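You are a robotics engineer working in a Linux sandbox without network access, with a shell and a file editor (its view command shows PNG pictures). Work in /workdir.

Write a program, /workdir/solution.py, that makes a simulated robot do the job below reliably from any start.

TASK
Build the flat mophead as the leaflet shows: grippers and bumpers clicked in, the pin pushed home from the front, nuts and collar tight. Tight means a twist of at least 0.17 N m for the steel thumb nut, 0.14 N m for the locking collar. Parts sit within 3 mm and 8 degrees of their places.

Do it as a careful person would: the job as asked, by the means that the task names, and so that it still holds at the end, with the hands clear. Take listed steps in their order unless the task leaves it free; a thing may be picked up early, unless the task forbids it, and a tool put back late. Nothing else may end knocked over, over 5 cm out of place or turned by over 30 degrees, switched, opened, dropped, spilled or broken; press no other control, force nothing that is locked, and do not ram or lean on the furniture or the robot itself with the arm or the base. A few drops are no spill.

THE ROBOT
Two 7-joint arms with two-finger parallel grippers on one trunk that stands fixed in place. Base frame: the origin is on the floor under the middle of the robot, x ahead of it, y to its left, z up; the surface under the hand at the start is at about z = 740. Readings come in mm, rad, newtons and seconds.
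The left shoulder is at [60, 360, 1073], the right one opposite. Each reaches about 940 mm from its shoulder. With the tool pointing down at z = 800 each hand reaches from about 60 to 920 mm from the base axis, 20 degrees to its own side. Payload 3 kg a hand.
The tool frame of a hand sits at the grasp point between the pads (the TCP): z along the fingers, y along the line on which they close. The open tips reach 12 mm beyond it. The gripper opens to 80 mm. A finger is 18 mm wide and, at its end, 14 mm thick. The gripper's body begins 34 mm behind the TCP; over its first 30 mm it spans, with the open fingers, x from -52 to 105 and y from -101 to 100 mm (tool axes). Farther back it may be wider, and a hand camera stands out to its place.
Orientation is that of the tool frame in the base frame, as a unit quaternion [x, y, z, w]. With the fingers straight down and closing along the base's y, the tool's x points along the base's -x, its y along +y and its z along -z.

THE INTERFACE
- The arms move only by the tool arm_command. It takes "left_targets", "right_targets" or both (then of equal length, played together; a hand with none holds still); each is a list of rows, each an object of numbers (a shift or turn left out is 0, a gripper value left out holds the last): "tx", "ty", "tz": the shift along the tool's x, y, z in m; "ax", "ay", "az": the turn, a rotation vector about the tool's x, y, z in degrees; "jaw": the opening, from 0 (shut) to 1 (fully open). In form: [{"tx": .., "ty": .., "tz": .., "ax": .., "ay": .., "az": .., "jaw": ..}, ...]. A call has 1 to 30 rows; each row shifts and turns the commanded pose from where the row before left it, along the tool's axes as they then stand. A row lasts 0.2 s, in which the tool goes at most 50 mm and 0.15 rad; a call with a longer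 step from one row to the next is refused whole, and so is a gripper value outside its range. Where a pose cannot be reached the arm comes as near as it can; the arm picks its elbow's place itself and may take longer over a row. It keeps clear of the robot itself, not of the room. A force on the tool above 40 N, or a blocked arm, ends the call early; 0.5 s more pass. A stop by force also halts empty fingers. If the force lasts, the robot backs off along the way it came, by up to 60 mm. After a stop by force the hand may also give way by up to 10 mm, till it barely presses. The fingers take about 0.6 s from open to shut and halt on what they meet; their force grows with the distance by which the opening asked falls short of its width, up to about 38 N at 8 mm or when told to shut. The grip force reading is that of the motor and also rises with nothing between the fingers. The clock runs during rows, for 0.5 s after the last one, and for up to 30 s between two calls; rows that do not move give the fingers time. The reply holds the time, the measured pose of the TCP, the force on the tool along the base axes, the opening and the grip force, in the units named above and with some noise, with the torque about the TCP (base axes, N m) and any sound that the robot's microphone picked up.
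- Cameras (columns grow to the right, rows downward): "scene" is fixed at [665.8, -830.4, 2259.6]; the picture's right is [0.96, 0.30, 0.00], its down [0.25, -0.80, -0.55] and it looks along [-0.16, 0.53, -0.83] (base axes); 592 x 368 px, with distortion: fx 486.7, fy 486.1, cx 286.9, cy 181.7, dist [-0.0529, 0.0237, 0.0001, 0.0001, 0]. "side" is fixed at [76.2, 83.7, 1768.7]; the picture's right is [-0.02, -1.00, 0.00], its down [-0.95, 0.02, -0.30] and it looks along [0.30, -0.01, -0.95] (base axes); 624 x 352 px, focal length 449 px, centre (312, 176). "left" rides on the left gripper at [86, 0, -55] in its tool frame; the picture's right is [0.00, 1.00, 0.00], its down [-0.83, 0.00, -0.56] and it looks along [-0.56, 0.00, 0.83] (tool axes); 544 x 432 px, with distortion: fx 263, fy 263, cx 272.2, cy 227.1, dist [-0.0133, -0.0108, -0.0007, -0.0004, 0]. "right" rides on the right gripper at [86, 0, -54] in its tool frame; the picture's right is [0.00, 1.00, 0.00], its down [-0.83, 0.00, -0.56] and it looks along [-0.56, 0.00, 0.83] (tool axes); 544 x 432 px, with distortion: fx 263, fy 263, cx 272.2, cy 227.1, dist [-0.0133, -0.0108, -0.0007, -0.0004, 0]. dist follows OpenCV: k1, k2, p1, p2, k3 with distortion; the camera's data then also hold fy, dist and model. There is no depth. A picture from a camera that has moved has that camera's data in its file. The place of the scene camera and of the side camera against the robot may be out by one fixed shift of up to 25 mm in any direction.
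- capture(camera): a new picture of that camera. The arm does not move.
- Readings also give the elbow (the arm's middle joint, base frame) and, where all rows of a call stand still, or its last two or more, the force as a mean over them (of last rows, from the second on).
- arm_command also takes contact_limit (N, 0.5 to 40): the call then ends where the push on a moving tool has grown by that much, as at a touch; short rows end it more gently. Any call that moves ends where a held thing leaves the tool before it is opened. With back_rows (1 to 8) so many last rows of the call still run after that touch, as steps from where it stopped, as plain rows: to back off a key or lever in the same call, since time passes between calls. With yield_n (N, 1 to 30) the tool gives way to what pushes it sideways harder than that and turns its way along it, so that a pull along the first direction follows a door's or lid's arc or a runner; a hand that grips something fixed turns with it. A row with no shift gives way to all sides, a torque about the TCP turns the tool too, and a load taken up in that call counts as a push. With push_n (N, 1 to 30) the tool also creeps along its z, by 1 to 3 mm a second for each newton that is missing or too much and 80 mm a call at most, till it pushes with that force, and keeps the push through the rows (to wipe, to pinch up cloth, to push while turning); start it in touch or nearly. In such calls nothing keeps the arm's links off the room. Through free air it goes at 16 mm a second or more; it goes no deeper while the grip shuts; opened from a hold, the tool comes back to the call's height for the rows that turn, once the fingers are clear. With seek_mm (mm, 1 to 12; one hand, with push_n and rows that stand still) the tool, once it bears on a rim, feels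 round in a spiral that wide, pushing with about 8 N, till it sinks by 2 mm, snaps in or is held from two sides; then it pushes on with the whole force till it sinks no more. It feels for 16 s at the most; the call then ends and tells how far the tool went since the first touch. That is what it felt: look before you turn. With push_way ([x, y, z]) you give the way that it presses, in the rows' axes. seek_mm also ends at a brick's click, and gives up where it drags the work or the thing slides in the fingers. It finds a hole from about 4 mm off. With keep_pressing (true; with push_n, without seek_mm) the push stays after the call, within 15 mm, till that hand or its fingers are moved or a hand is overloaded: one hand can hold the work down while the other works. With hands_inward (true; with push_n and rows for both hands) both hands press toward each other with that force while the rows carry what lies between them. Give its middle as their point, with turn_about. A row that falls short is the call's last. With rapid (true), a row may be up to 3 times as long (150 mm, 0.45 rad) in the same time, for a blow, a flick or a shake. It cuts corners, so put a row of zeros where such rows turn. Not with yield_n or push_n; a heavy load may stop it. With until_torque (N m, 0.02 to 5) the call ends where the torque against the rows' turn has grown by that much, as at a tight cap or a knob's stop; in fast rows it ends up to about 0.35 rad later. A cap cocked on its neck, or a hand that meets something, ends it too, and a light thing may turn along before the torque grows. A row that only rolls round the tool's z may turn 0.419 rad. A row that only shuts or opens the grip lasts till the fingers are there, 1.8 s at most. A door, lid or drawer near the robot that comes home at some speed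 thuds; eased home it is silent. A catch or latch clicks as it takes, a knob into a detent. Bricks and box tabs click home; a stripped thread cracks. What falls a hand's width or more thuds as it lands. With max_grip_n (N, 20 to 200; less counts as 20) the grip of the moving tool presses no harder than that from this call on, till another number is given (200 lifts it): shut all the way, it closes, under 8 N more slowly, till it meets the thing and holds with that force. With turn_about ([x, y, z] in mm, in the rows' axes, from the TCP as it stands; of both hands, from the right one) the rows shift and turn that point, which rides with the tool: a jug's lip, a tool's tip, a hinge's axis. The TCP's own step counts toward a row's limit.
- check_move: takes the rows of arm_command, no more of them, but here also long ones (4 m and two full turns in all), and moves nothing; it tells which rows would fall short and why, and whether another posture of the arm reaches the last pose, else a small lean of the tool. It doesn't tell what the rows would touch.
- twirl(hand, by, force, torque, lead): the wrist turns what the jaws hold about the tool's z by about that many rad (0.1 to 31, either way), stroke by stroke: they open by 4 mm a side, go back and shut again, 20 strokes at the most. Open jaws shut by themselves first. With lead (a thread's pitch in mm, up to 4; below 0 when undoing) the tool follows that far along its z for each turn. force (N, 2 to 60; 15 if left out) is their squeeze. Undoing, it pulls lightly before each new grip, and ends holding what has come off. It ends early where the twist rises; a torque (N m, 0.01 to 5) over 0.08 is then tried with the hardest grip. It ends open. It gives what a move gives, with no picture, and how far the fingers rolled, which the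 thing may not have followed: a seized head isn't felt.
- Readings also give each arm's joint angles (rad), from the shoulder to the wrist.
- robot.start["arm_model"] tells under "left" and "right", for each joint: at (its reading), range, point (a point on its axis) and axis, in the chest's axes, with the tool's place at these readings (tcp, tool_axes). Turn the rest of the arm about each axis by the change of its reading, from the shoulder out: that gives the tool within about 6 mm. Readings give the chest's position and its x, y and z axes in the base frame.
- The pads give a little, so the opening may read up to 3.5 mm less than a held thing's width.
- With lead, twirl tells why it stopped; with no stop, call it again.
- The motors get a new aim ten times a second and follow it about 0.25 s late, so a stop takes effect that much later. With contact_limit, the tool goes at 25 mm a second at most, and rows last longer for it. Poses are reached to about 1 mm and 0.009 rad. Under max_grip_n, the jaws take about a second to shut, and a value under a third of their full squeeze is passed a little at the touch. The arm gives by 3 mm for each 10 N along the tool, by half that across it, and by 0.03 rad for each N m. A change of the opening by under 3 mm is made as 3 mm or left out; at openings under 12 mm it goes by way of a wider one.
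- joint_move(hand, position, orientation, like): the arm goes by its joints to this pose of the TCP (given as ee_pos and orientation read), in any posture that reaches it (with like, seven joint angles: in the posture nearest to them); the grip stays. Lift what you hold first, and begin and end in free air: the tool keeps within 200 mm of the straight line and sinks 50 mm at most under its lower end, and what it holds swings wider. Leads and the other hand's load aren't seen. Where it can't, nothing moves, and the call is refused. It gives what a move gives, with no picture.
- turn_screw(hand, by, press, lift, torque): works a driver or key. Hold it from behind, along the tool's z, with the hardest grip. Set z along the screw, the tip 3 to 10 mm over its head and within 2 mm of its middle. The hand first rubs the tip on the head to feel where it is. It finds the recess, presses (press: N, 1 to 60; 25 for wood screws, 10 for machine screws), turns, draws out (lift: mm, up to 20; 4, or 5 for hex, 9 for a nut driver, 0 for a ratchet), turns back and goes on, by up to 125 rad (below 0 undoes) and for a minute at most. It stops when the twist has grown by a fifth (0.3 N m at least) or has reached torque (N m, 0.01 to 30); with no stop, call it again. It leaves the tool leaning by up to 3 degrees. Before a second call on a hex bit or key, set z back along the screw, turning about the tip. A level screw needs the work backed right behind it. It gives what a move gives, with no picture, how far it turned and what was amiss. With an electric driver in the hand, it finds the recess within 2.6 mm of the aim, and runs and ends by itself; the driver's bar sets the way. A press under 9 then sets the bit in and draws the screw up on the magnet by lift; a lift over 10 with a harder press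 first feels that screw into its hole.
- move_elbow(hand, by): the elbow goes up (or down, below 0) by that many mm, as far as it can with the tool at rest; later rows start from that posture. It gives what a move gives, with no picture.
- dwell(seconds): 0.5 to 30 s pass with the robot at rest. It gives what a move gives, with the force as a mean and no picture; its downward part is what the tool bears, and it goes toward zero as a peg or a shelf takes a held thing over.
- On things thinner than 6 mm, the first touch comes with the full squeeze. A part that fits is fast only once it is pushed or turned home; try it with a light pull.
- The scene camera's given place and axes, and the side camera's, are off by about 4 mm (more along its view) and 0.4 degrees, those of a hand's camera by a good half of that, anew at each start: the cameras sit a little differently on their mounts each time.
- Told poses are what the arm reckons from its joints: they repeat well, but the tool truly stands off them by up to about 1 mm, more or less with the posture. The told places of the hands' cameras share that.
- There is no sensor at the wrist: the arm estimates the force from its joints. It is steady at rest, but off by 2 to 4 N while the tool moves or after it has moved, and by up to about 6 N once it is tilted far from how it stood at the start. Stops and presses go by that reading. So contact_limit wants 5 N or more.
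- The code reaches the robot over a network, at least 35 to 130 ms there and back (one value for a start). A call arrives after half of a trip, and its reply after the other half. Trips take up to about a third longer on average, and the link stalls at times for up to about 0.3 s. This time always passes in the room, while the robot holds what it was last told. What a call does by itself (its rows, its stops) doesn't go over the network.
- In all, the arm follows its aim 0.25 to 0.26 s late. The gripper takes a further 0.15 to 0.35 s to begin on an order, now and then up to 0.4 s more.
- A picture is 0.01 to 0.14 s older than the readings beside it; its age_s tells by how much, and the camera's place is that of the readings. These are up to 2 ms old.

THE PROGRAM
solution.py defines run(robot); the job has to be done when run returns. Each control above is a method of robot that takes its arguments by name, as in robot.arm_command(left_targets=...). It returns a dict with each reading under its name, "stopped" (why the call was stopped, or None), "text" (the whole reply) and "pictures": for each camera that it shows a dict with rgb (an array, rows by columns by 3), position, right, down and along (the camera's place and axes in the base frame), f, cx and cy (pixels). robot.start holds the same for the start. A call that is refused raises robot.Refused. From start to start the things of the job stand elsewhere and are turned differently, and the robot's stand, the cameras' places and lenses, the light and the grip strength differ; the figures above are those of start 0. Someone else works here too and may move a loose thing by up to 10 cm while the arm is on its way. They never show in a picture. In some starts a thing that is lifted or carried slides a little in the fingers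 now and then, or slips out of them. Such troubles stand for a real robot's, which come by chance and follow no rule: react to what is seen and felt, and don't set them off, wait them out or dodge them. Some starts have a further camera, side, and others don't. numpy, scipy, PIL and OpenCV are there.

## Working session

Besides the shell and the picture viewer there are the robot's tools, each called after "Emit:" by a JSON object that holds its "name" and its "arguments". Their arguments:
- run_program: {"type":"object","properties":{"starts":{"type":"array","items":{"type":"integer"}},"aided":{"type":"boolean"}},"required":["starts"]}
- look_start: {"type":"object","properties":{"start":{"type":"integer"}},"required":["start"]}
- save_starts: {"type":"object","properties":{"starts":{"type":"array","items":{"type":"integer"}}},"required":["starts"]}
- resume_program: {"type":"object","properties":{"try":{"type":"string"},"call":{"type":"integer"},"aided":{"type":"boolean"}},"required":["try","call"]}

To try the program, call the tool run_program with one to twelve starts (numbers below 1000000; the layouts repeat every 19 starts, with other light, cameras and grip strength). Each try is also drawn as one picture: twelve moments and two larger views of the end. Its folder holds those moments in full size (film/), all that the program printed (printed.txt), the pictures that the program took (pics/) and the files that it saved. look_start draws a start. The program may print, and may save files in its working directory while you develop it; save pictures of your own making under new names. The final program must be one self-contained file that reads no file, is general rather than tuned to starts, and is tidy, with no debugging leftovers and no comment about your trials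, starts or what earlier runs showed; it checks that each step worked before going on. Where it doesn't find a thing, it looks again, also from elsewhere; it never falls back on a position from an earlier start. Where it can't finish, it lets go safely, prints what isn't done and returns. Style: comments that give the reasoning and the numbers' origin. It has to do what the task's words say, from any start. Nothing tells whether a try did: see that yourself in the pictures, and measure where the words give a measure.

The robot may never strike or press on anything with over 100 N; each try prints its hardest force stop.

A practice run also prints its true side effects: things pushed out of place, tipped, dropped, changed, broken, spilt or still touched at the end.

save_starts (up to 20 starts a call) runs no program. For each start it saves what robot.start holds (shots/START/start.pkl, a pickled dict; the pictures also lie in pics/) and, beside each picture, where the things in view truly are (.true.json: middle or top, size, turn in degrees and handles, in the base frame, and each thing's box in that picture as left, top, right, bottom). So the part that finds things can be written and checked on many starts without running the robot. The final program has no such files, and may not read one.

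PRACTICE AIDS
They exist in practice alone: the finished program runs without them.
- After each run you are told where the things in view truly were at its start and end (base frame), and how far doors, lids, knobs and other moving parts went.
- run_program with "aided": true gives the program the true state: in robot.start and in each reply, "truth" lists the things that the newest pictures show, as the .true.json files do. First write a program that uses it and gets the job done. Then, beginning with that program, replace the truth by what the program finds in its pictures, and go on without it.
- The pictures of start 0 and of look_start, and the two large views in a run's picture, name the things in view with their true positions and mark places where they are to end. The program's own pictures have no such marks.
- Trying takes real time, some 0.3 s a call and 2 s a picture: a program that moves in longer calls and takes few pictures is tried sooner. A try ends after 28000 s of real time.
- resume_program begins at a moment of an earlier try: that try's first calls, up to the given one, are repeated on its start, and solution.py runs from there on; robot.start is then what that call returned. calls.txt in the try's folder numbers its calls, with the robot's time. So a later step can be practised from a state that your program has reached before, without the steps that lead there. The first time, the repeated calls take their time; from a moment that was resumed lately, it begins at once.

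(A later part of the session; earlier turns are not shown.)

```bash
cd /workdir && cat src/e_bench.py src/f_plan.py
```

```text
# ---------------------------------------------------------------------------------------------
# What is known of the bench
# ---------------------------------------------------------------------------------------------

class Thing:
    """Something on the table. The hands keep pad mm off its cloud of surface points."""

    def __init__(self, kind, pose, shape=None, pad=4.0):
        self.kind, self.shape, self.pad = kind, shape or SHAPES[kind], pad
        self.move(pose)

    def move(self, pose):
        self.pose = pose
        self.cloud, self.tones = skin(self.shape, pose, 10 if self.kind == 'leaflet' else 5)

    @property
    def tipped(self):
        return self.kind != 'pin' and not upright(self.pose)


def clutter(blob):
    """A patch that is no part. The tallest such thing, the socket's stand, is 22 mm high."""
    middle, size, yaw = cv2.minAreaRect(blob.astype(np.float32))
    return Thing('clutter', level(*middle, TABLE, yaw), [Box(*[(-s / 2, s / 2) for s in size], (0, 22))])


# The tones in the order of search, the parts that have them, and the least patch (mm2) that can be one.
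TONED = (('black', ['socket'], 150), ('green', ['fork'], 400), ('yellow', ['bumper'], 400), ('blue', ['gripper'], 200),
         ('red', ['collar', 'pin'], 80), ('grey', ['clamp', 'nut'], 100))
# The share of edges, the likeness and the bore that a part must show. Colour alone tells the coloured
# ones; the grey ones have to be told from the socket's stand and the pin's rest.
PROOF = {'clamp': (0.65, 0.6, 0.5), 'nut': (0.6, 0.2, 0.6), 'pin': (0.52, 0.25, 0), 'other': (0.5, 0.55, 0)}


class Bench:
    def __init__(self):
        self.frame = None
        self.built = []         # (kind, seat) of each part that is on the frame
        self.fast = []          # the seats of those that are clicked in, screwed tight or pushed home
        self.loose = []
        self.fixed = []         # the leaflet, and clutter
        self.top = None         # the table's front edge, and its right and left edge
        self.walls = {}

    @property
    def things(self):
        return [self.frame] * bool(self.frame) + self.loose + self.fixed

    def assembly(self, without=None):
        """The frame with its parts. Only what is clicked in sits exactly enough to place the frame by."""
        return SHAPES['frame'] + [Placed(solid, seat, kind in ('gripper', 'bumper'))
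                                  for kind, seat in self.built if seat is not without for solid in SHAPES[kind]]

    def open_seats(self, kind):
        return [seat for seat in PARTS[kind].seats if (kind, seat) not in self.built]

    def set_built(self, built):
        self.built = built
        self.frame = Thing('frame', self.frame.pose, self.assembly(), 0)

    def strike_off(self, seat):
        self.set_built([entry for entry in self.built if entry[1] is not seat])

    def fit_built(self, views, kind, seat, slack, others=(), offsets=(Pose(),)):
        """The best fit of a part that sits on the frame, at one of the offsets from its seat."""
        others = [(self.assembly(seat), self.frame.pose), *others]
        return best_fit(fit_shape(views, SHAPES[kind], self.frame.pose @ seat @ offset, slack, others) for offset in offsets)

    def fit_pin(self, views):
        """The pin in the fork, however far in it is."""
        return self.fit_built(views, 'pin', PIN_SEAT, (3, 1, 1, 0, 0.3, 0.3), (), [Pose((-out, 0, 0)) for out in range(0, 20, 4)])

    def socket_stands(self, views, others=()):
        return self.fit_built(views, 'socket', SOCKET_SEAT, (3, 3, 1, 1, 1, 1), others).share > 0.4

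    def check_joint(self, views):
        """Till the pin is home it may stay in the fork or fall out, and without it the socket can topple."""
        if not self.open_seats('socket') and PIN_SEAT not in self.fast:
            self.strike_off(PIN_SEAT)
            if self.fit_pin(views).share > 0.4:
                self.set_built(self.built + [('pin', PIN_SEAT)])
            elif not self.socket_stands(views):
                self.strike_off(SOCKET_SEAT)

    def find_toppled_socket(self, search):
        """A socket that has toppled in the fork lies with its tongue between the cheeks and its top on a stud."""
        views = search.near(self.frame.pose.p)
        guesses = [self.frame.pose @ level(0, 0, 0, yaw) @ Pose((x, 0, 39), rot('y', -67)) for yaw in (0, 180) for x in (7, 15)]
        fit = best_fit(fit_widely(views, SHAPES['socket'], guess, (4, 1, 3, 1, 6, 1), self.hiding()) for guess in guesses)
        if fit.share > 0.5:
            self.loose.append(Thing('socket', fit.pose))
            search.explain(SHAPES['socket'], fit.pose)

    def survey(self, views, leniency=0.0):
        """Finds everything anew, from views that cover the table."""
        search = Search(views)
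        if self.top is None:
            front, edges, darker = search.table_edges()
            self.top = front, edges[-1], edges[1]
            # Beyond a free edge the floor shows, darker by 0.8 or more; else a wall stands 30 mm off it.
            self.walls = {side: side * edges[side] + 25 for side in SIDES if darker[side] < 0.55}
        front, right, left = self.top
        within = (XS > front + 5)[:, None] & (YS > right + 5) & (YS < left - 8)

        edge = search.bar(search.plan(TONES[1:], 8) * within, 380, 90, np.arange(-180, 0, 2), True)[1]
        rough = edge @ level(0, 45, 0)
        fit = fit_shape(search.near(rough.p) or views, self.assembly(), rough, (4, 4, 0, 0, 0, 1.5), (), (8, 5, 3, 2, 2))
        if fit.share < 0.5:
            raise Trouble('the frame is not in sight')
        self.frame = Thing('frame', level(*fit.pose.p[:2], TABLE, fit.pose.yaw), self.assembly(), 0)
        self.check_joint(search.near(rough.p) or views)
        search.explain(self.frame.shape, self.frame.pose)

        foot = search.bar(search.plan(TONES[1:], 0) * within, 420, 16, np.arange(-120, -60, 1.5), False)[1]
        self.loose, self.fixed = [], [Thing('leaflet', foot, pad=8)]
        search.explain(SHAPES['leaflet'], foot, 5)
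        within &= (XS < foot.p[0] + 150)[:, None]

        for tone, kinds, least in TONED:
            # A second round takes apart what lay in one patch.
            for _ in range(2):
                self.find_parts(search, search.blobs([tone], within, least), kinds, leniency)
        if self.missing('socket') and not self.open_seats('fork'):
            self.find_toppled_socket(search)
        # What is left over is clutter, but for the shade inside the collar and the floor that shows at the edges.
        within &= (XS > front + 25)[:, None] & (YS > right + 25) & (YS < left - 25)
        collars = [thing.pose.p[:2] for thing in self.loose if thing.kind == 'collar']
        self.fixed += [clutter(blob) for blob in search.blobs(TONES[1:-1], within, 100)
                       if all(norm(blob.mean(0) - middle) > 15 for middle in collars)]

    def missing(self, kind):
        return len(self.open_seats(kind)) - sum(thing.kind == kind for thing in self.loose)

    def find_parts(self, search, blobs, kinds, leniency):
        found = []
        for k, blob in enumerate(blobs):
            for kind in filter(self.missing, kinds):
                fit, likeness = search.identify(kind, blob, rests_of(kind))
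                shown = np.array([fit.share, likeness, bore_shows(search.near(fit.pose.p) or search.views, kind, fit.pose)])
                if (shown >= np.array(PROOF.get(kind, PROOF['other'])) - leniency).all():
                    found.append((shown.sum(), k, kind, fit.pose))
        taken = set()
        for _, k, kind, pose in sorted(found, key=lambda entry: -entry[0]):
            if k not in taken and self.missing(kind):
                taken.add(k)
                self.loose.append(Thing(kind, pose.at_height(TABLE) if kind != 'pin' and upright(pose) else pose))
                search.explain(SHAPES[kind], pose)

    def clutter_at(self, spot):
        return [thing for thing in self.fixed if thing.kind == 'clutter' and norm((thing.pose.p - spot)[:2]) < 45]

    def hiding(self, but=None):
        """What may stand in a line of sight."""
        return [(thing.shape, thing.pose) for thing in [self.frame] + self.loose if thing is not but]

    def check_unmoved(self, view):
        """Someone else works here: each coloured part in plain view of an empty hand must be where it was."""
        for thing in self.loose:
            points = thing.cloud[thing.tones != 'hole']
            seen = view.shows(points, self.hiding(thing))
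            if thing.kind in ('nut', 'clamp', 'pin') or seen.mean() < 0.7 or norm((points[0] - view.camera.p)[:2]) > 260:
                continue
            column, row = view.project(points[seen]).round().astype(int).T
            if (view.map('tones')[row, column] == TONES.index(thing.shape[0].tone)).mean() < 0.3:
                raise Trouble(f'a {PARTS[thing.kind].name} is no longer where it was')

    def rooms(self, tool, boxes, skip=(), enough=30.0):
        """How far boxes in a tool's axes stay from each wall and each thing, up to enough."""
        corners = tool(np.vstack([box.corners for box in boxes]))
        rooms = [wall - (side * corners[:, 1]).max() for side, wall in self.walls.items()]
        lo, hi, back = corners.min(0) - enough, corners.max(0) + enough, tool.inv
        for thing in self.things:
            points = back(thing.cloud[((thing.cloud > lo) & (thing.cloud < hi)).all(1)])
            near = len(points) and thing not in skip
            rooms.append(min(box.distance(points).min() for box in boxes) - thing.pad if near else enough)
        return np.array(rooms + [enough])

    def arm_room(self, arm, joints):
        """How far wrist and forearm stay from the walls, from what is tall and from the other hand, parked.
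        They are taken as balls; the forearm's flat side stands out by 130 mm along the wrist's axis."""
        tool, pivots, axes = arm.forward(joints)
        wrist, elbow = pivots[5], pivots[3]
        balls = np.array([tool((0, 0, -135)), tool((0, 0, -200)), wrist, (wrist + elbow) / 2, elbow,
                          wrist + 70 * axes[5], wrist - 70 * axes[5]])
        radii = np.array([60, 60, 65, 75, 115, 60, 60])
        rooms = [wall - (side * balls[:, 1] + radii).max() for side, wall in self.walls.items()]
        other = arm.parked(HAND_CORNERS) * (1, -1, 1) + (0, 35 * arm.side, 0)
        tall = np.vstack([other] + [thing.cloud[thing.cloud[:, 2] > TABLE + 60] for thing in self.things])
        return min(rooms + [(np.linalg.norm(tall[:, None] - balls, axis=2) - radii).min()])

    def free_spots(self, near, room, skip=()):
        """Places on the table with so much room round them, the nearest first."""
        front, right, left = self.top
        behind = self.fixed[0].pose.p[0] if self.fixed else 700
        spots = mesh(np.arange(front + 60, behind - 40, 25), np.arange(right + 60, left - 60, 25))
        taken = np.vstack([thing.cloud[::2, :2] for thing in self.things if thing not in skip])
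        spots = [spot for spot in spots if np.linalg.norm(taken - spot, axis=1).min() > room]
        return sorted(spots, key=lambda spot: norm(spot - near[:2]))


# ---------------------------------------------------------------------------------------------
# Planning: which hand takes a part, how, and by which way it gets there
# ---------------------------------------------------------------------------------------------

# start: the part's pose, as the grip counts it. grip: the tool in the part's axes. width: the part's,
# between the jaws. seat: on the frame, or None if the part is only laid elsewhere. place: where it goes.
# flipped: if it is taken with the forearm rolled over.
Plan = namedtuple('Plan', 'cost thing arm start grip width seat place flipped', defaults=[False])
PIN_TILT = -40      # with the camera up, hand and camera clear the socket while the pin goes in
PIN_STANDOFF = 90   # so far in front of its seat, the pin's tip is well clear of the socket
PIN_REST = Pose((0, 0, 7.0), rot('y', 6))
PIN_HOLD = PIN_REST.inv @ downward((-16.5, 0, 16), 180, PIN_TILT)    # the tips stay behind the head's underside


def grip_of(thing, hold, tilt):
    """The tool's pose in a part's axes. A tilted hand turns about the middle of its hold, 6 mm past
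    the TCP, and rises by as much as the corner of its tips would sink."""
    (yaw, x, y, _), angle = hold, np.radians(abs(tilt))
    height = PARTS[thing.kind].height - 6 + 9 * np.sin(angle) - 6.4 * (1 - np.cos(angle))
    grip = downward((x, y, height), yaw, tilt) @ Pose((0, 0, -6))
    # The pin is taken by the middle of its head, however it dips.
    return thing.pose.inv @ level(*thing.pose((-8, 0, 0)), thing.pose.yaw) @ grip if thing.kind == 'pin' else grip


def at_rest(kind, spot, yaw):
    return level(*spot, TABLE, yaw) @ (PIN_REST if kind == 'pin' else Pose())


def copies(kind, pose):
    """The poses in which a part looks just the same."""
    step = 15 if kind in ROUND else 360 if kind in ('clamp', 'pin') else 180
    return [pose @ level(0, 0, 0, yaw) for yaw in range(0, 360, step)]


def cheapest(options):
    best = min(options, key=lambda option: option[0], default=(np.inf,))
    return best if np.isfinite(best[0]) else None


class Planner:
    def __init__(self, bench, arms):
        self.bench, self.arms = bench, arms

    def cost(self, arm, tool, width, skip=(), lifts=(0, 50, 115), flipped=False):
        """How awkward it is to come down to this pose of the tool: inf if it can't be done."""
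        boxes = hand(width)
        if arm.side * tool.p[1] < -210 or min(tool(box.corners)[:, 2].min() for box in boxes[6:]) < TABLE + 8:
            return np.inf
        rooms = np.minimum.reduce([self.bench.rooms(tool.raised(lift), boxes, skip) for lift in (0, 25, 50)])
        if rooms.min() < -2:
            return np.inf
        # Tight places count most, and a reach across to the other side a little.
        return (self.strain(arm, [tool.raised(lift) for lift in lifts[::-1]], flipped)
                + (np.maximum(12 - rooms, 0) ** 2).sum() / 8 + max(-arm.side * tool.p[1], 0) / 50)

    def strain(self, arm, tools, flipped=False):
        """How awkward it is for the arm to take the tool straight through these poses."""
        joints, leeway = None, np.inf
        for tool in tools:
            joints = arm.solve(tool, joints, flipped)
            if joints is None or self.bench.arm_room(arm, joints) < 5:
                return np.inf
            leeway = min(leeway, arm.leeway(joints))
        # Joints near their ends count, a twisted wrist, and an elbow that swings out, as it does when the wrist is straight.
        return 40 * max(0.3 - leeway, 0) + abs(joints[6] - arm.limits[6].mean()) / 2 + 15 * abs(joints[2])

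    def pickings(self, thing, arms, holds, tilts):
        """The ways to take a part, the plainest first: each with its price, the hand, the grip and the width."""
        ways = [(abs(tilt) + 0.5 * norm(hold[1:3]) + 4 * (hold[3] != holds[0][3]), arm, grip_of(thing, hold, tilt), hold[3])
                for tilt in tilts for hold in holds for arm in arms]
        return sorted(ways, key=lambda way: way[0])

    def transfer(self, thing, goals, holds, tilts=(0, -12, 12, -22, 22), arms=None):
        """The best way for one hand to take a part to one of the goals, each a seat (or None) and a pose."""
        # The pin's rest is made for the fingers to pass beside the pin.
        skip = [thing] + self.bench.clutter_at(thing.pose.p) * (thing.kind == 'pin')
        best = None
        for price, arm, grip, width in self.pickings(thing, arms or self.arms, holds, tilts):
            if best and best.cost < price + 3:
                break
            pick = cheapest((self.cost(arm, pose @ grip, width + 12, skip), pose) for pose in copies(thing.kind, thing.pose))
            put = pick and cheapest((self.cost(arm, pose @ grip, width + 10, [thing], (0, 60, 90)), seat, pose)
                                    for seat, goal in goals for pose in copies(thing.kind, goal))
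            if put and not (best and best.cost < price + pick[0] + put[0]):
                best = Plan(price + pick[0] + put[0], thing, arm, pick[1], grip, width, *put[1:])
        return best

    def mounting(self, thing):
        if thing.kind == 'pin':
            return self.pinning(thing)
        # A part is pushed home, so it is held near its middle.
        return self.transfer(thing, [(seat, self.bench.frame.pose @ seat) for seat in self.bench.open_seats(thing.kind)],
                             [hold for hold in PARTS[thing.kind].holds if norm(hold[1:3]) < 20])

    def pinning(self, thing):
        """The pin lies too low to be taken at the slant at which it goes in, unless there is room
        round it. So it is first laid at a free spot; this plans for that, by a hand that can go on."""
        def regrip(arm, place, laying=None):
            hold = place @ PIN_HOLD
            laying = laying or downward(hold.p, hold.yaw)
            return (self.cost(arm, hold, 24, [thing]) + self.strain(arm, [laying.raised(60), laying, hold])
                    + norm(place.p - thing.pose.p) / 100)

        spots = self.bench.free_spots(thing.pose.p, 48, [thing])[:180:3]
        places = [at_rest('pin', spot, yaw) for spot in spots for yaw in (180, 135, 225)]
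        plans = []
        for arm in self.arms:
            home, ahead = (self.bench.frame.pose @ PIN_SEAT @ Pose((-gap, 0, 0)) @ PIN_HOLD for gap in (0, PIN_STANDOFF))
            cost = self.cost(arm, ahead, 14, [thing], (0, 50), True)
            if np.isfinite(cost) and arm.solve(home, flipped=True) is not None:
                for place in sorted(places, key=functools.partial(regrip, arm))[:5]:
                    plan = self.transfer(thing, [(None, place)], PARTS['pin'].holds[:1], (0, -12, 12, -22, -35), [arm])
                    if plan:
                        plans.append(plan._replace(cost=plan.cost + cost + regrip(arm, place, place @ plan.grip), seat=PIN_SEAT))
        return cheapest(plans)

    def handy_places(self, thing, arms, away=None):
        """Free places where a part is easy to take again, the nearest first, and far from the point away."""
        kind = thing.kind
        yaws = (180,) if kind == 'pin' else (0, 90, 180, 270) if kind == 'clamp' else (0,) if kind in ROUND else (0, 90)
        spots = [spot for spot in self.bench.free_spots(thing.pose.p, 62, [thing]) if away is None or norm(spot - away[:2]) > 160]
        for spot, yaw in itertools.product(spots[:240:3], yaws):
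            place = at_rest(kind, spot, yaw)
            grip = grip_of(Thing(kind, place), PARTS[kind].holds[0], 0)
            if any(self.cost(arm, pose @ grip, 45, [thing]) < 4 for pose in copies(kind, place)[::3] for arm in arms):
                yield place

    def relay(self, thing, away=None):
        goals = [(None, place) for place in itertools.islice(self.handy_places(thing, self.arms, away), 8)]
        return self.transfer(thing, goals, PARTS[thing.kind].holds, (0, -12, 12, -22, 22, -35))

    def righting(self, thing):
        """A way to stand up a part that lies on its side. The hand comes at a slant, from the part's
        top end, and ends at the opposite slant."""
        axis = thing.pose.R[:, 2]
        middle, heading = thing.pose((0, 0, 58)), np.degrees(np.arctan2(axis[1], axis[0]))
        width, plans = PARTS[thing.kind].holds[0][3], []
        places = {arm: list(itertools.islice(self.handy_places(thing, [arm], self.bench.frame.pose.p), 6)) for arm in self.arms}
        # What shows beside it is its own shadow, or a low part on which it rests.
        skip = [thing] + self.bench.clutter_at(middle)
        for arm, tilt, flipped in itertools.product(self.arms, (-25, -35, -42, -48), (False, True)):
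            grasp = downward(middle, heading, tilt) @ Pose((0, 0, -2))
            grip, cost = thing.pose.inv @ grasp, self.cost(arm, grasp, width + 12, skip, flipped=flipped) - tilt / 4 + 5 * flipped
            turned = (place @ level(0, 0, 0, yaw) for place in places[arm] for yaw in range(0, 360, 30))
            put = np.isfinite(cost) and cheapest((self.cost(arm, place @ grip, width + 10, [thing]), place) for place in turned)
            plans += [Plan(cost + put[0], thing, arm, thing.pose, grip, width, None, put[1], flipped)] if put else []
        return cheapest(plans)

    def next_move(self, kind, moved):
        """The handiest part of a kind and its seat, or else a move that brings that nearer.
        What was moved before is not moved again."""
        things = [thing for thing in self.bench.loose if thing.kind == kind and not thing.tipped]
        # A part that lies on its side may rest on the one that is wanted, or hide it.
        tipped = [other for other in self.bench.loose if other.tipped
                  and (not things or any(np.linalg.norm(other.cloud - thing.pose.p, axis=1).min() < 35 for thing in things))]
        plan = next(filter(None, map(self.righting, sorted(tipped, key=lambda other: other.kind != kind))), None)
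        if plan or not things:
            return plan
        plan = cheapest(filter(None, map(self.mounting, things)))
        if plan and plan.cost < 45:
            return plan
        thing = plan.thing if plan else things[0]
        relay = None if thing in moved else self.relay(thing)
        if plan or relay:
            return relay if not plan or relay and relay.cost + 25 < plan.cost else plan
        others = [other for other in self.bench.loose if other is not thing and other not in moved and not other.tipped]
        others = [other for other in others if norm(other.pose.p - thing.pose.p) < (130 if other.kind == 'socket' else 90)]
        return next(filter(None, (self.relay(other, thing.pose.p) for other in others)), None)

    def freeing_pin(self):
        """A move for the pin, if it lies where the built-up frame will bar the hand from it."""
        pins = [thing for thing in self.bench.loose if thing.kind == 'pin']
        later = copy.copy(self.bench)
        later.loose = pins
        later.set_built([(kind, seat) for kind in list(PARTS)[:-2] for seat in PARTS[kind].seats])
        later.frame.pad = 15    # the frame is loose, and the work on it may shift it by a centimetre
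        return None if not pins or Planner(later, self.arms).relay(pins[0]) else self.relay(pins[0])

    def putting_down(self, arm):
        """The nearest free place for what a hand holds."""
        kind, spots = arm.load.kind, self.bench.free_spots(arm.pose.p, 50)
        for spot in spots[::3]:
            places = (at_rest(kind, spot, yaw) for yaw in range(0, 360, 30))
            best = cheapest((self.cost(arm, place.raised(6) @ arm.inhand.inv, arm.width + 10), place) for place in places)
            if best:
                return best[1]
        raise Trouble(f'there is no free place for the {PARTS[kind].name}')

    def pressing(self, kind, seat):
        """The hand, and its pose with the low edge of the shut tips on a part that clicks in."""
        place, best = self.bench.frame.pose @ seat, None
        for tilt in (0, -12, 12, -22, 22):
            tips = (downward(place((0, 0, CLICKED[kind])), place.yaw + yaw, tilt) for yaw in range(0, 360, 15))
            tools = [tip @ Pose((-9 * np.sign(tilt), 0, -TIPS)) for tip in tips]
            options = [(self.cost(arm, tool, 0, [self.bench.frame], (0, 50)) + abs(tilt), arm, tool)
                       for arm in self.arms for tool in tools]
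            best = cheapest(options + [best] * bool(best))
            if best and best[0] < abs(tilt) + 12:
                break
        return best

    def screwing(self, kind, tcp):
        """The hand, the yaw at which its strokes begin, and their length."""
        yaws, width, options = np.arange(-180, 180, 20), PARTS[kind].holds[0][3] + 12, []
        for arm in self.arms:
            # The part in the jaws is the frame's own, so the frame is left out.
            costs = np.array([self.cost(arm, downward(tcp, yaw), width, [self.bench.frame], (0, 50)) for yaw in yaws])
            for first, steps in itertools.product(range(len(yaws)), (8, 6, 4, 2)):
                options.append((costs[first - np.arange(steps + 1)].max() + 3 * (8 - steps), arm, yaws[first], 20 * steps))
        return cheapest(options)

    def clear_way(self, arm, first, last):
        """If hand, load and wrist stay clear while the joints go evenly from one posture to the other."""
        boxes = hand(arm.width)
        if arm.load:
            points = (arm.inhand @ arm.load.pose.inv)(arm.load.cloud)
            boxes.append(Box(*zip(points.min(0), points.max(0))))
        # The socket topples at a touch, and the joints don't keep in step exactly, so it gets a wide berth.
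        tall = np.vstack([np.empty((0, 3))] + [thing.cloud[thing.cloud[:, 2] > TABLE + 60]
                                               for thing in self.bench.things if thing.kind != 'leaflet'])
        corners, rooms = np.vstack([box.corners for box in boxes]), []
        for share in np.linspace(0, 1, int(np.abs(last - first).max() / 0.04) + 3):
            joints = first + share * (last - first)
            tool = arm.forward(joints)[0]
            if any((box.distance(tool.inv(tall)) < 40).any() for box in boxes):
                return False
            rooms.append(min(self.bench.rooms(tool, boxes).min(), self.bench.arm_room(arm, joints) + 10,
                             tool(corners)[:, 2].min() - TABLE - 10))
        # The ends may lie nearer to a wall or to the leaflet than the way between them should.
        return min(rooms) > max(8, min(20, rooms[0] - 3, rooms[-1] - 3))

    def routes(self, arm, goal, flipped=False):
        """The clear ways, the lowest first: the pose to rise to, and the pose and posture to go to,
        over the goal. What slips from a low hand does not fall far."""
        rises = sorted({max(arm.pose.p[2], TABLE + height) for height in (0, 65, 95, 130, 170, 230, 290)})
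        falls = sorted({max(goal.p[2], TABLE + height) for height in (0, 95, 130, 170, 230, 290)})
        firsts = {z: arm.solve(arm.pose.at_height(z), arm.joints) if z > arm.pose.p[2] else arm.joints for z in rises}
        lasts = {z: arm.solve(goal.at_height(z), flipped=flipped) for z in falls}
        start = arm.pose
        for rise, fall in sorted(itertools.product(rises, falls), key=lambda pair: 2 * pair[0] + pair[1]):
            if firsts[rise] is not None and lasts[fall] is not None and self.clear_way(arm, firsts[rise], lasts[fall]):
                yield start.at_height(rise), goal.at_height(fall), lasts[fall]
```

```bash
cd /workdir && sed -n 1,270p src/g_job.py
```

```text
# ---------------------------------------------------------------------------------------------
# The job
# ---------------------------------------------------------------------------------------------

# The fork and the socket sit with play, so what goes onto them is aimed at them, not at the frame.
BASES = {'socket': ('fork', FORK_SEAT, (3, 3, 1, 1, 0.3, 1)), 'pin': ('fork', FORK_SEAT, (2, 2, 1, 0.3, 0.3, 1)),
         'collar': ('socket', SOCKET_SEAT, (3, 3, 1, 1, 1, 1))}
TRIES = 6       # for each step


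class Job:
    def __init__(self, robot):
        self.link = Link(robot)
        self.arms = [Arm(self.link, name) for name in ('left', 'right')]
        self.bench = Bench()
        self.planner = Planner(self.bench, self.arms)
        self.surveys = 0
        self.pin_is_free = False

    # Getting about and looking round

    def other(self, arm):
        return self.arms[arm is self.arms[0]]

    def try_routes(self, arm, goal, flipped=False):
        for start, end, joints in itertools.islice(self.planner.routes(arm, goal, flipped), 8):
            arm.go(start)
            if arm.posture(end, joints):
                # A load may have swivelled on the way, and hang lower.
                arm.go(goal, contact_limit=12)
                return True
        return False

    def travel(self, arm, goal, flipped=False):
        if not self.try_routes(arm, goal, flipped):
            self.park(arm)
            if not self.try_routes(arm, goal, flipped):
                raise Trouble(f'there is no clear way for the {arm.name} hand')

    def park(self, arm):
        if norm(arm.pose.to(arm.parked)) > 5 and not self.try_routes(arm, arm.parked):
            # With no way known to be clear, the one that begins high is the safest.
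            arm.line(arm.pose.at_height(max(arm.pose.p[2], TABLE + 220)))
            arm.swing(arm.parked)

    def survey(self, leniency=0.0):
        """Each hand looks down from four places over its half of the table; every other time, from others."""
        shift = np.array([-30, -45]) * (self.surveys % 2)
        self.surveys += 1
        views = []
        for arm in self.arms:
            self.park(arm)
        for arm in self.arms:
            arm.jaw(80)
            own = []
            for x, y in np.array([(440, 370), (440, 125), (670, 125), (670, 370)]) + shift:
                arm.swing(Pose((x, y * arm.side, arm.parked.p[2]), arm.parked.R))
                own.append(arm.look())
            arm.swing(arm.parked)
            if arm.tint is None:
                arm.calibrate(own)
            views += own
        self.bench.survey(views, leniency)

    def refit(self, thing, views):
        """Places a loose part more exactly. From afar, the socket's turn and the clamp's ends are in doubt."""
        kind, yaws = thing.kind, {'socket': range(0, 180, 30), 'clamp': (0, 180)}.get(thing.kind, (0,))
        fits = [fit_widely(views, thing.shape, thing.pose @ level(0, 0, 0, yaw), slack_at_rest(kind, thing.pose, 4, 8),
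                           self.bench.hiding(thing)) for yaw in yaws]
        best = max(fits, key=lambda fit: fit.share + 0.03 * (fit is fits[0]))
        if best.share < 0.42:
            raise Trouble(f'the {PARTS[kind].name} is not where it was')
        thing.move(best.pose if kind == 'pin' or thing.tipped else best.pose.at_height(thing.pose.p[2]))

    def refit_frame(self, view, others):
        """The frame is loose, and work on it shifts it by a few mm."""
        frame = self.bench.frame

        def fit_from(*shift):
            return fit_shape([view], frame.shape, frame.pose @ level(*shift), (3, 3, 1.5, 0.3, 0.3, 1), others, (8, 5, 3, 2))

        fit = fit_from(0, 0, 0)
        if fit.count < 40:
            return      # too little of it is in view to tell anything
        if fit.share < 0.6:
            fit = best_fit(fit_from(*shift) for shift in mesh((-8, 0, 8), (-8, 0, 8), [0], (-2.5, 0, 2.5)))
        if fit.share < 0.5:
            raise Trouble('the frame is not where it was')
        frame.move(level(*fit.pose.p[:2], TABLE, fit.pose.yaw))

    # Taking and leaving

    def take(self, planning):
        """Plans, looks from high up and from near by, plans anew if the part lies otherwise, and takes it."""
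        def is_near(pose, planned):
            return norm(planned.to(pose)[:3]) < 8 and norm(planned.to(pose)[3:]) < 12

        for _ in range(4):
            plan = planning()
            if plan is None:
                raise Trouble('the part was not found, or no hand can get at it')
            arm, thing = plan.arm, plan.thing
            thing.move(plan.start)
            self.park(self.other(arm))
            self.travel(arm, (plan.start @ plan.grip).raised(115), plan.flipped)
            arm.jaw(plan.width + 12)
            high = arm.look()
            self.bench.check_unmoved(high)
            self.refit(thing, [high])
            if is_near(thing.pose, plan.start):
                arm.go((thing.pose @ plan.grip).raised(45), rest=1)
                self.refit(thing, [arm.look()])
            if is_near(thing.pose, plan.start):
                break
        else:
            raise Trouble(f'the {PARTS[thing.kind].name} looks different each time')
        grasp = thing.pose @ plan.grip
        arm.go(grasp.raised(30), stride=8)
        if arm.feel(grasp, 8, 4):
            if arm.pose.p[2] > grasp.p[2] + 4:
                raise Trouble(f'something is in the way at the {PARTS[thing.kind].name}')
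            arm.go(arm.pose.raised(1))
        self.grip(arm, thing, plan.width)
        return plan

    def grip(self, arm, thing, width):
        """Shuts the jaws, measures the part's pose in them while the table still fixes its height, and lifts it."""
        arm.jaw(0)
        if abs(arm.width - width) > 2.5:
            raise Trouble(f'the jaws shut on {arm.width} mm, not on the {PARTS[thing.kind].name}')
        view = arm.look()
        arm.load, arm.inhand, arm.held_width = thing, self.measure_grip(view, thing), arm.width
        self.bench.loose.remove(thing)
        arm.sighted = self.sight_load(arm, view, arm.inhand)
        arm.go(arm.pose.raised(26), stride=15)      # clear of the socket's stand
        if abs(arm.width - arm.held_width) > 3:
            self.set_down(arm)
            raise Trouble(f'the {PARTS[thing.kind].name} slides down in the fingers')

    def measure_grip(self, view, thing):
        """The pose in the tool's axes of a part that has been gripped, and thereby drawn to the jaws' middle."""
        pose, slack = thing.pose, slack_at_rest(thing.kind, thing.pose, 2, 3)
        if thing.kind == 'pin':
            # The highlight along its shaft passes for an edge, so the fit is held to the jaws' line.
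            pose, slack = Pose(pose.p, rot('z', wrap(view.tool.yaw - pose.yaw, 180)) @ pose.R), (2, 0.1, 1.5, 0, 4, 0.7)
        pose = pose.moved(-view.tool.inv(pose.p)[1] * view.tool.R[:, 1])
        return view.tool.inv @ fit_widely([view], thing.shape, pose, slack, self.bench.hiding(thing)).pose

    def sight_load(self, arm, view, inhand):
        """The held part's pose in the tool as one picture gives it. It can slide along the pads and
        swivel between them."""
        shape = [Placed(solid, inhand, True) for solid in arm.load.shape]
        fit = fit_widely([view], shape, view.tool, (3, 0.15, 3, 0.5, 5, 0.5))
        return Fit(view.tool.inv @ fit.pose @ inhand, fit.share, fit.edges)

    def follow_load(self, arm, view):
        """Checks that the part is still held. One picture misjudges depth, so only a plain shift of
        the outline from where it was first seen counts as a slide."""
        name = PARTS[arm.load.kind].name
        if abs(arm.width - arm.held_width) > 3:
            raise Trouble(f'the {name} has slipped from the fingers')
        now = self.sight_load(arm, view, arm.sighted.pose)
        slide = now.pose @ arm.sighted.pose.inv
        slid = any(np.abs(e.misses(view.tool @ slide) - e.misses(view.tool)).max() > 2.5 for e in now.edges)
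        # A like background takes away up to 40 % of the edges; a new pose has to be better proven.
        if now.share < (0.75 if slid else 0.5) * arm.sighted.share:
            raise Trouble(f'the {name} has shifted far in the fingers')
        if slid:
            arm.inhand, arm.sighted = slide @ arm.inhand, now
        return [(arm.load.shape, view.tool @ arm.inhand)]

    def let_go(self, arm, gap=10):
        thing, pose = arm.load, arm.pose @ arm.inhand
        arm.load = None
        arm.jaw(arm.width + gap)
        return thing, pose

    def set_down(self, arm):
        """Puts the load down by feel, however it sits in the jaws."""
        arm.feel(arm.pose.at_height(TABLE), 6, 2.5)
        self.let_go(arm)

    def lay(self, arm, place, gap=10):
        """Sets the load on the table and opens the jaws."""
        self.travel(arm, (place @ arm.inhand.inv).raised(60))
        self.follow_load(arm, arm.look())
        goal = place @ arm.inhand.inv
        arm.feel(goal.raised(5), 8, 4) or arm.feel(goal.raised(-4))
        if arm.pose.p[2] > goal.p[2] + 7:
            self.bench.fixed.append(clutter(place.p[:2] + mesh((-20, 20), (-20, 20))))
            raise Trouble('the free spot is taken')
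        thing, pose = self.let_go(arm, gap)
        thing.move(at_rest(thing.kind, pose.p[:2], place.yaw))
        self.bench.loose.append(thing)
        return thing

    def move_aside(self, plan):
        tipped = plan.thing.tipped
        self.lay(plan.arm, plan.place)
        plan.arm.withdraw()
        if tipped:
            self.survey()

    # Putting together

    def aim(self, arm, seat, turn=Pose()):
        """Looks, and tells where the tool must be for its load to sit in the seat."""
        view, kind = arm.look(), arm.load.kind
        held = self.follow_load(arm, view)
        self.refit_frame(view, held)
        place = self.bench.frame.pose @ seat
        if kind == 'pin' and not self.bench.socket_stands([view], held):
            raise Trouble('the socket does not stand in the fork')
        if kind in BASES:
            seen = self.seat_by_base(view, kind, seat, held)
            place = level(*seen.p[:2], seen.p[2] if kind == 'pin' else place.p[2], seen.yaw)
        return place @ turn @ arm.inhand.inv

    def seat_by_base(self, view, kind, seat, others=()):
        """Where a seat is, going by the part that carries it."""
        base, base_seat, slack = BASES[kind]
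        fit = self.bench.fit_built([view], base, base_seat, slack, others)
        if fit.share < 0.4:
            raise Trouble(f'the {PARTS[base].name} is not in its place')
        return fit.pose @ base_seat.inv @ seat

    def mount(self, plan):
        """Lowers the held part into its seat, pushes it home and lets go."""
        arm, kind, seat, snaps = plan.arm, plan.thing.kind, plan.seat, self.link.snaps
        part, start = PARTS[kind], seat.raised(THREADS[kind].length if kind in THREADS else 0)
        turn = level(0, 0, 0, plan.place.yaw - (self.bench.frame.pose @ seat).yaw)
        goal = self.bench.frame.pose @ start @ turn @ arm.inhand.inv
        self.travel(arm, goal.raised(part.entry + 45))
        goal = self.aim(arm, start, turn)
        for _ in range(3):
            arm.go(goal.raised(part.entry + 10), rest=1)
            goal = self.aim(arm, start, turn)
            if self.lower(arm, goal, kind):
                break
            arm.feel(arm.pose.at_height(goal.p[2] + part.entry + 10), 10, 4)
        else:
            raise Trouble(f'the {part.name} does not go in')
        self.let_go(arm)
        self.bench.set_built(self.bench.built + [(kind, seat)])
        arm.withdraw()
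        if kind in CLICKED and self.link.snaps > snaps:
            self.bench.fast.append(seat)
        else:
            self.inspect(arm, kind, seat, start @ turn)

    def lower(self, arm, goal, kind):
        """Goes down till the part bears, pushes, and tells if it got home. On a rim it feels round for the way in."""
        part, snaps = PARTS[kind], self.link.snaps

        def home():
            return self.link.snaps > snaps or arm.pose.p[2] - goal.p[2] < 2.5

        arm.go(goal.raised(part.entry + 3), stride=3)
        arm.feel(goal.raised(-4))
        if kind in CLICKED or not home():
            # A part that has only caught on a chamfer goes on; a search would then drag the frame about.
            arm.push(part.push)
        if not home():
            arm.push(8, seek_mm=4)
            if kind in CLICKED:
                arm.push(part.push)
        return home()
```

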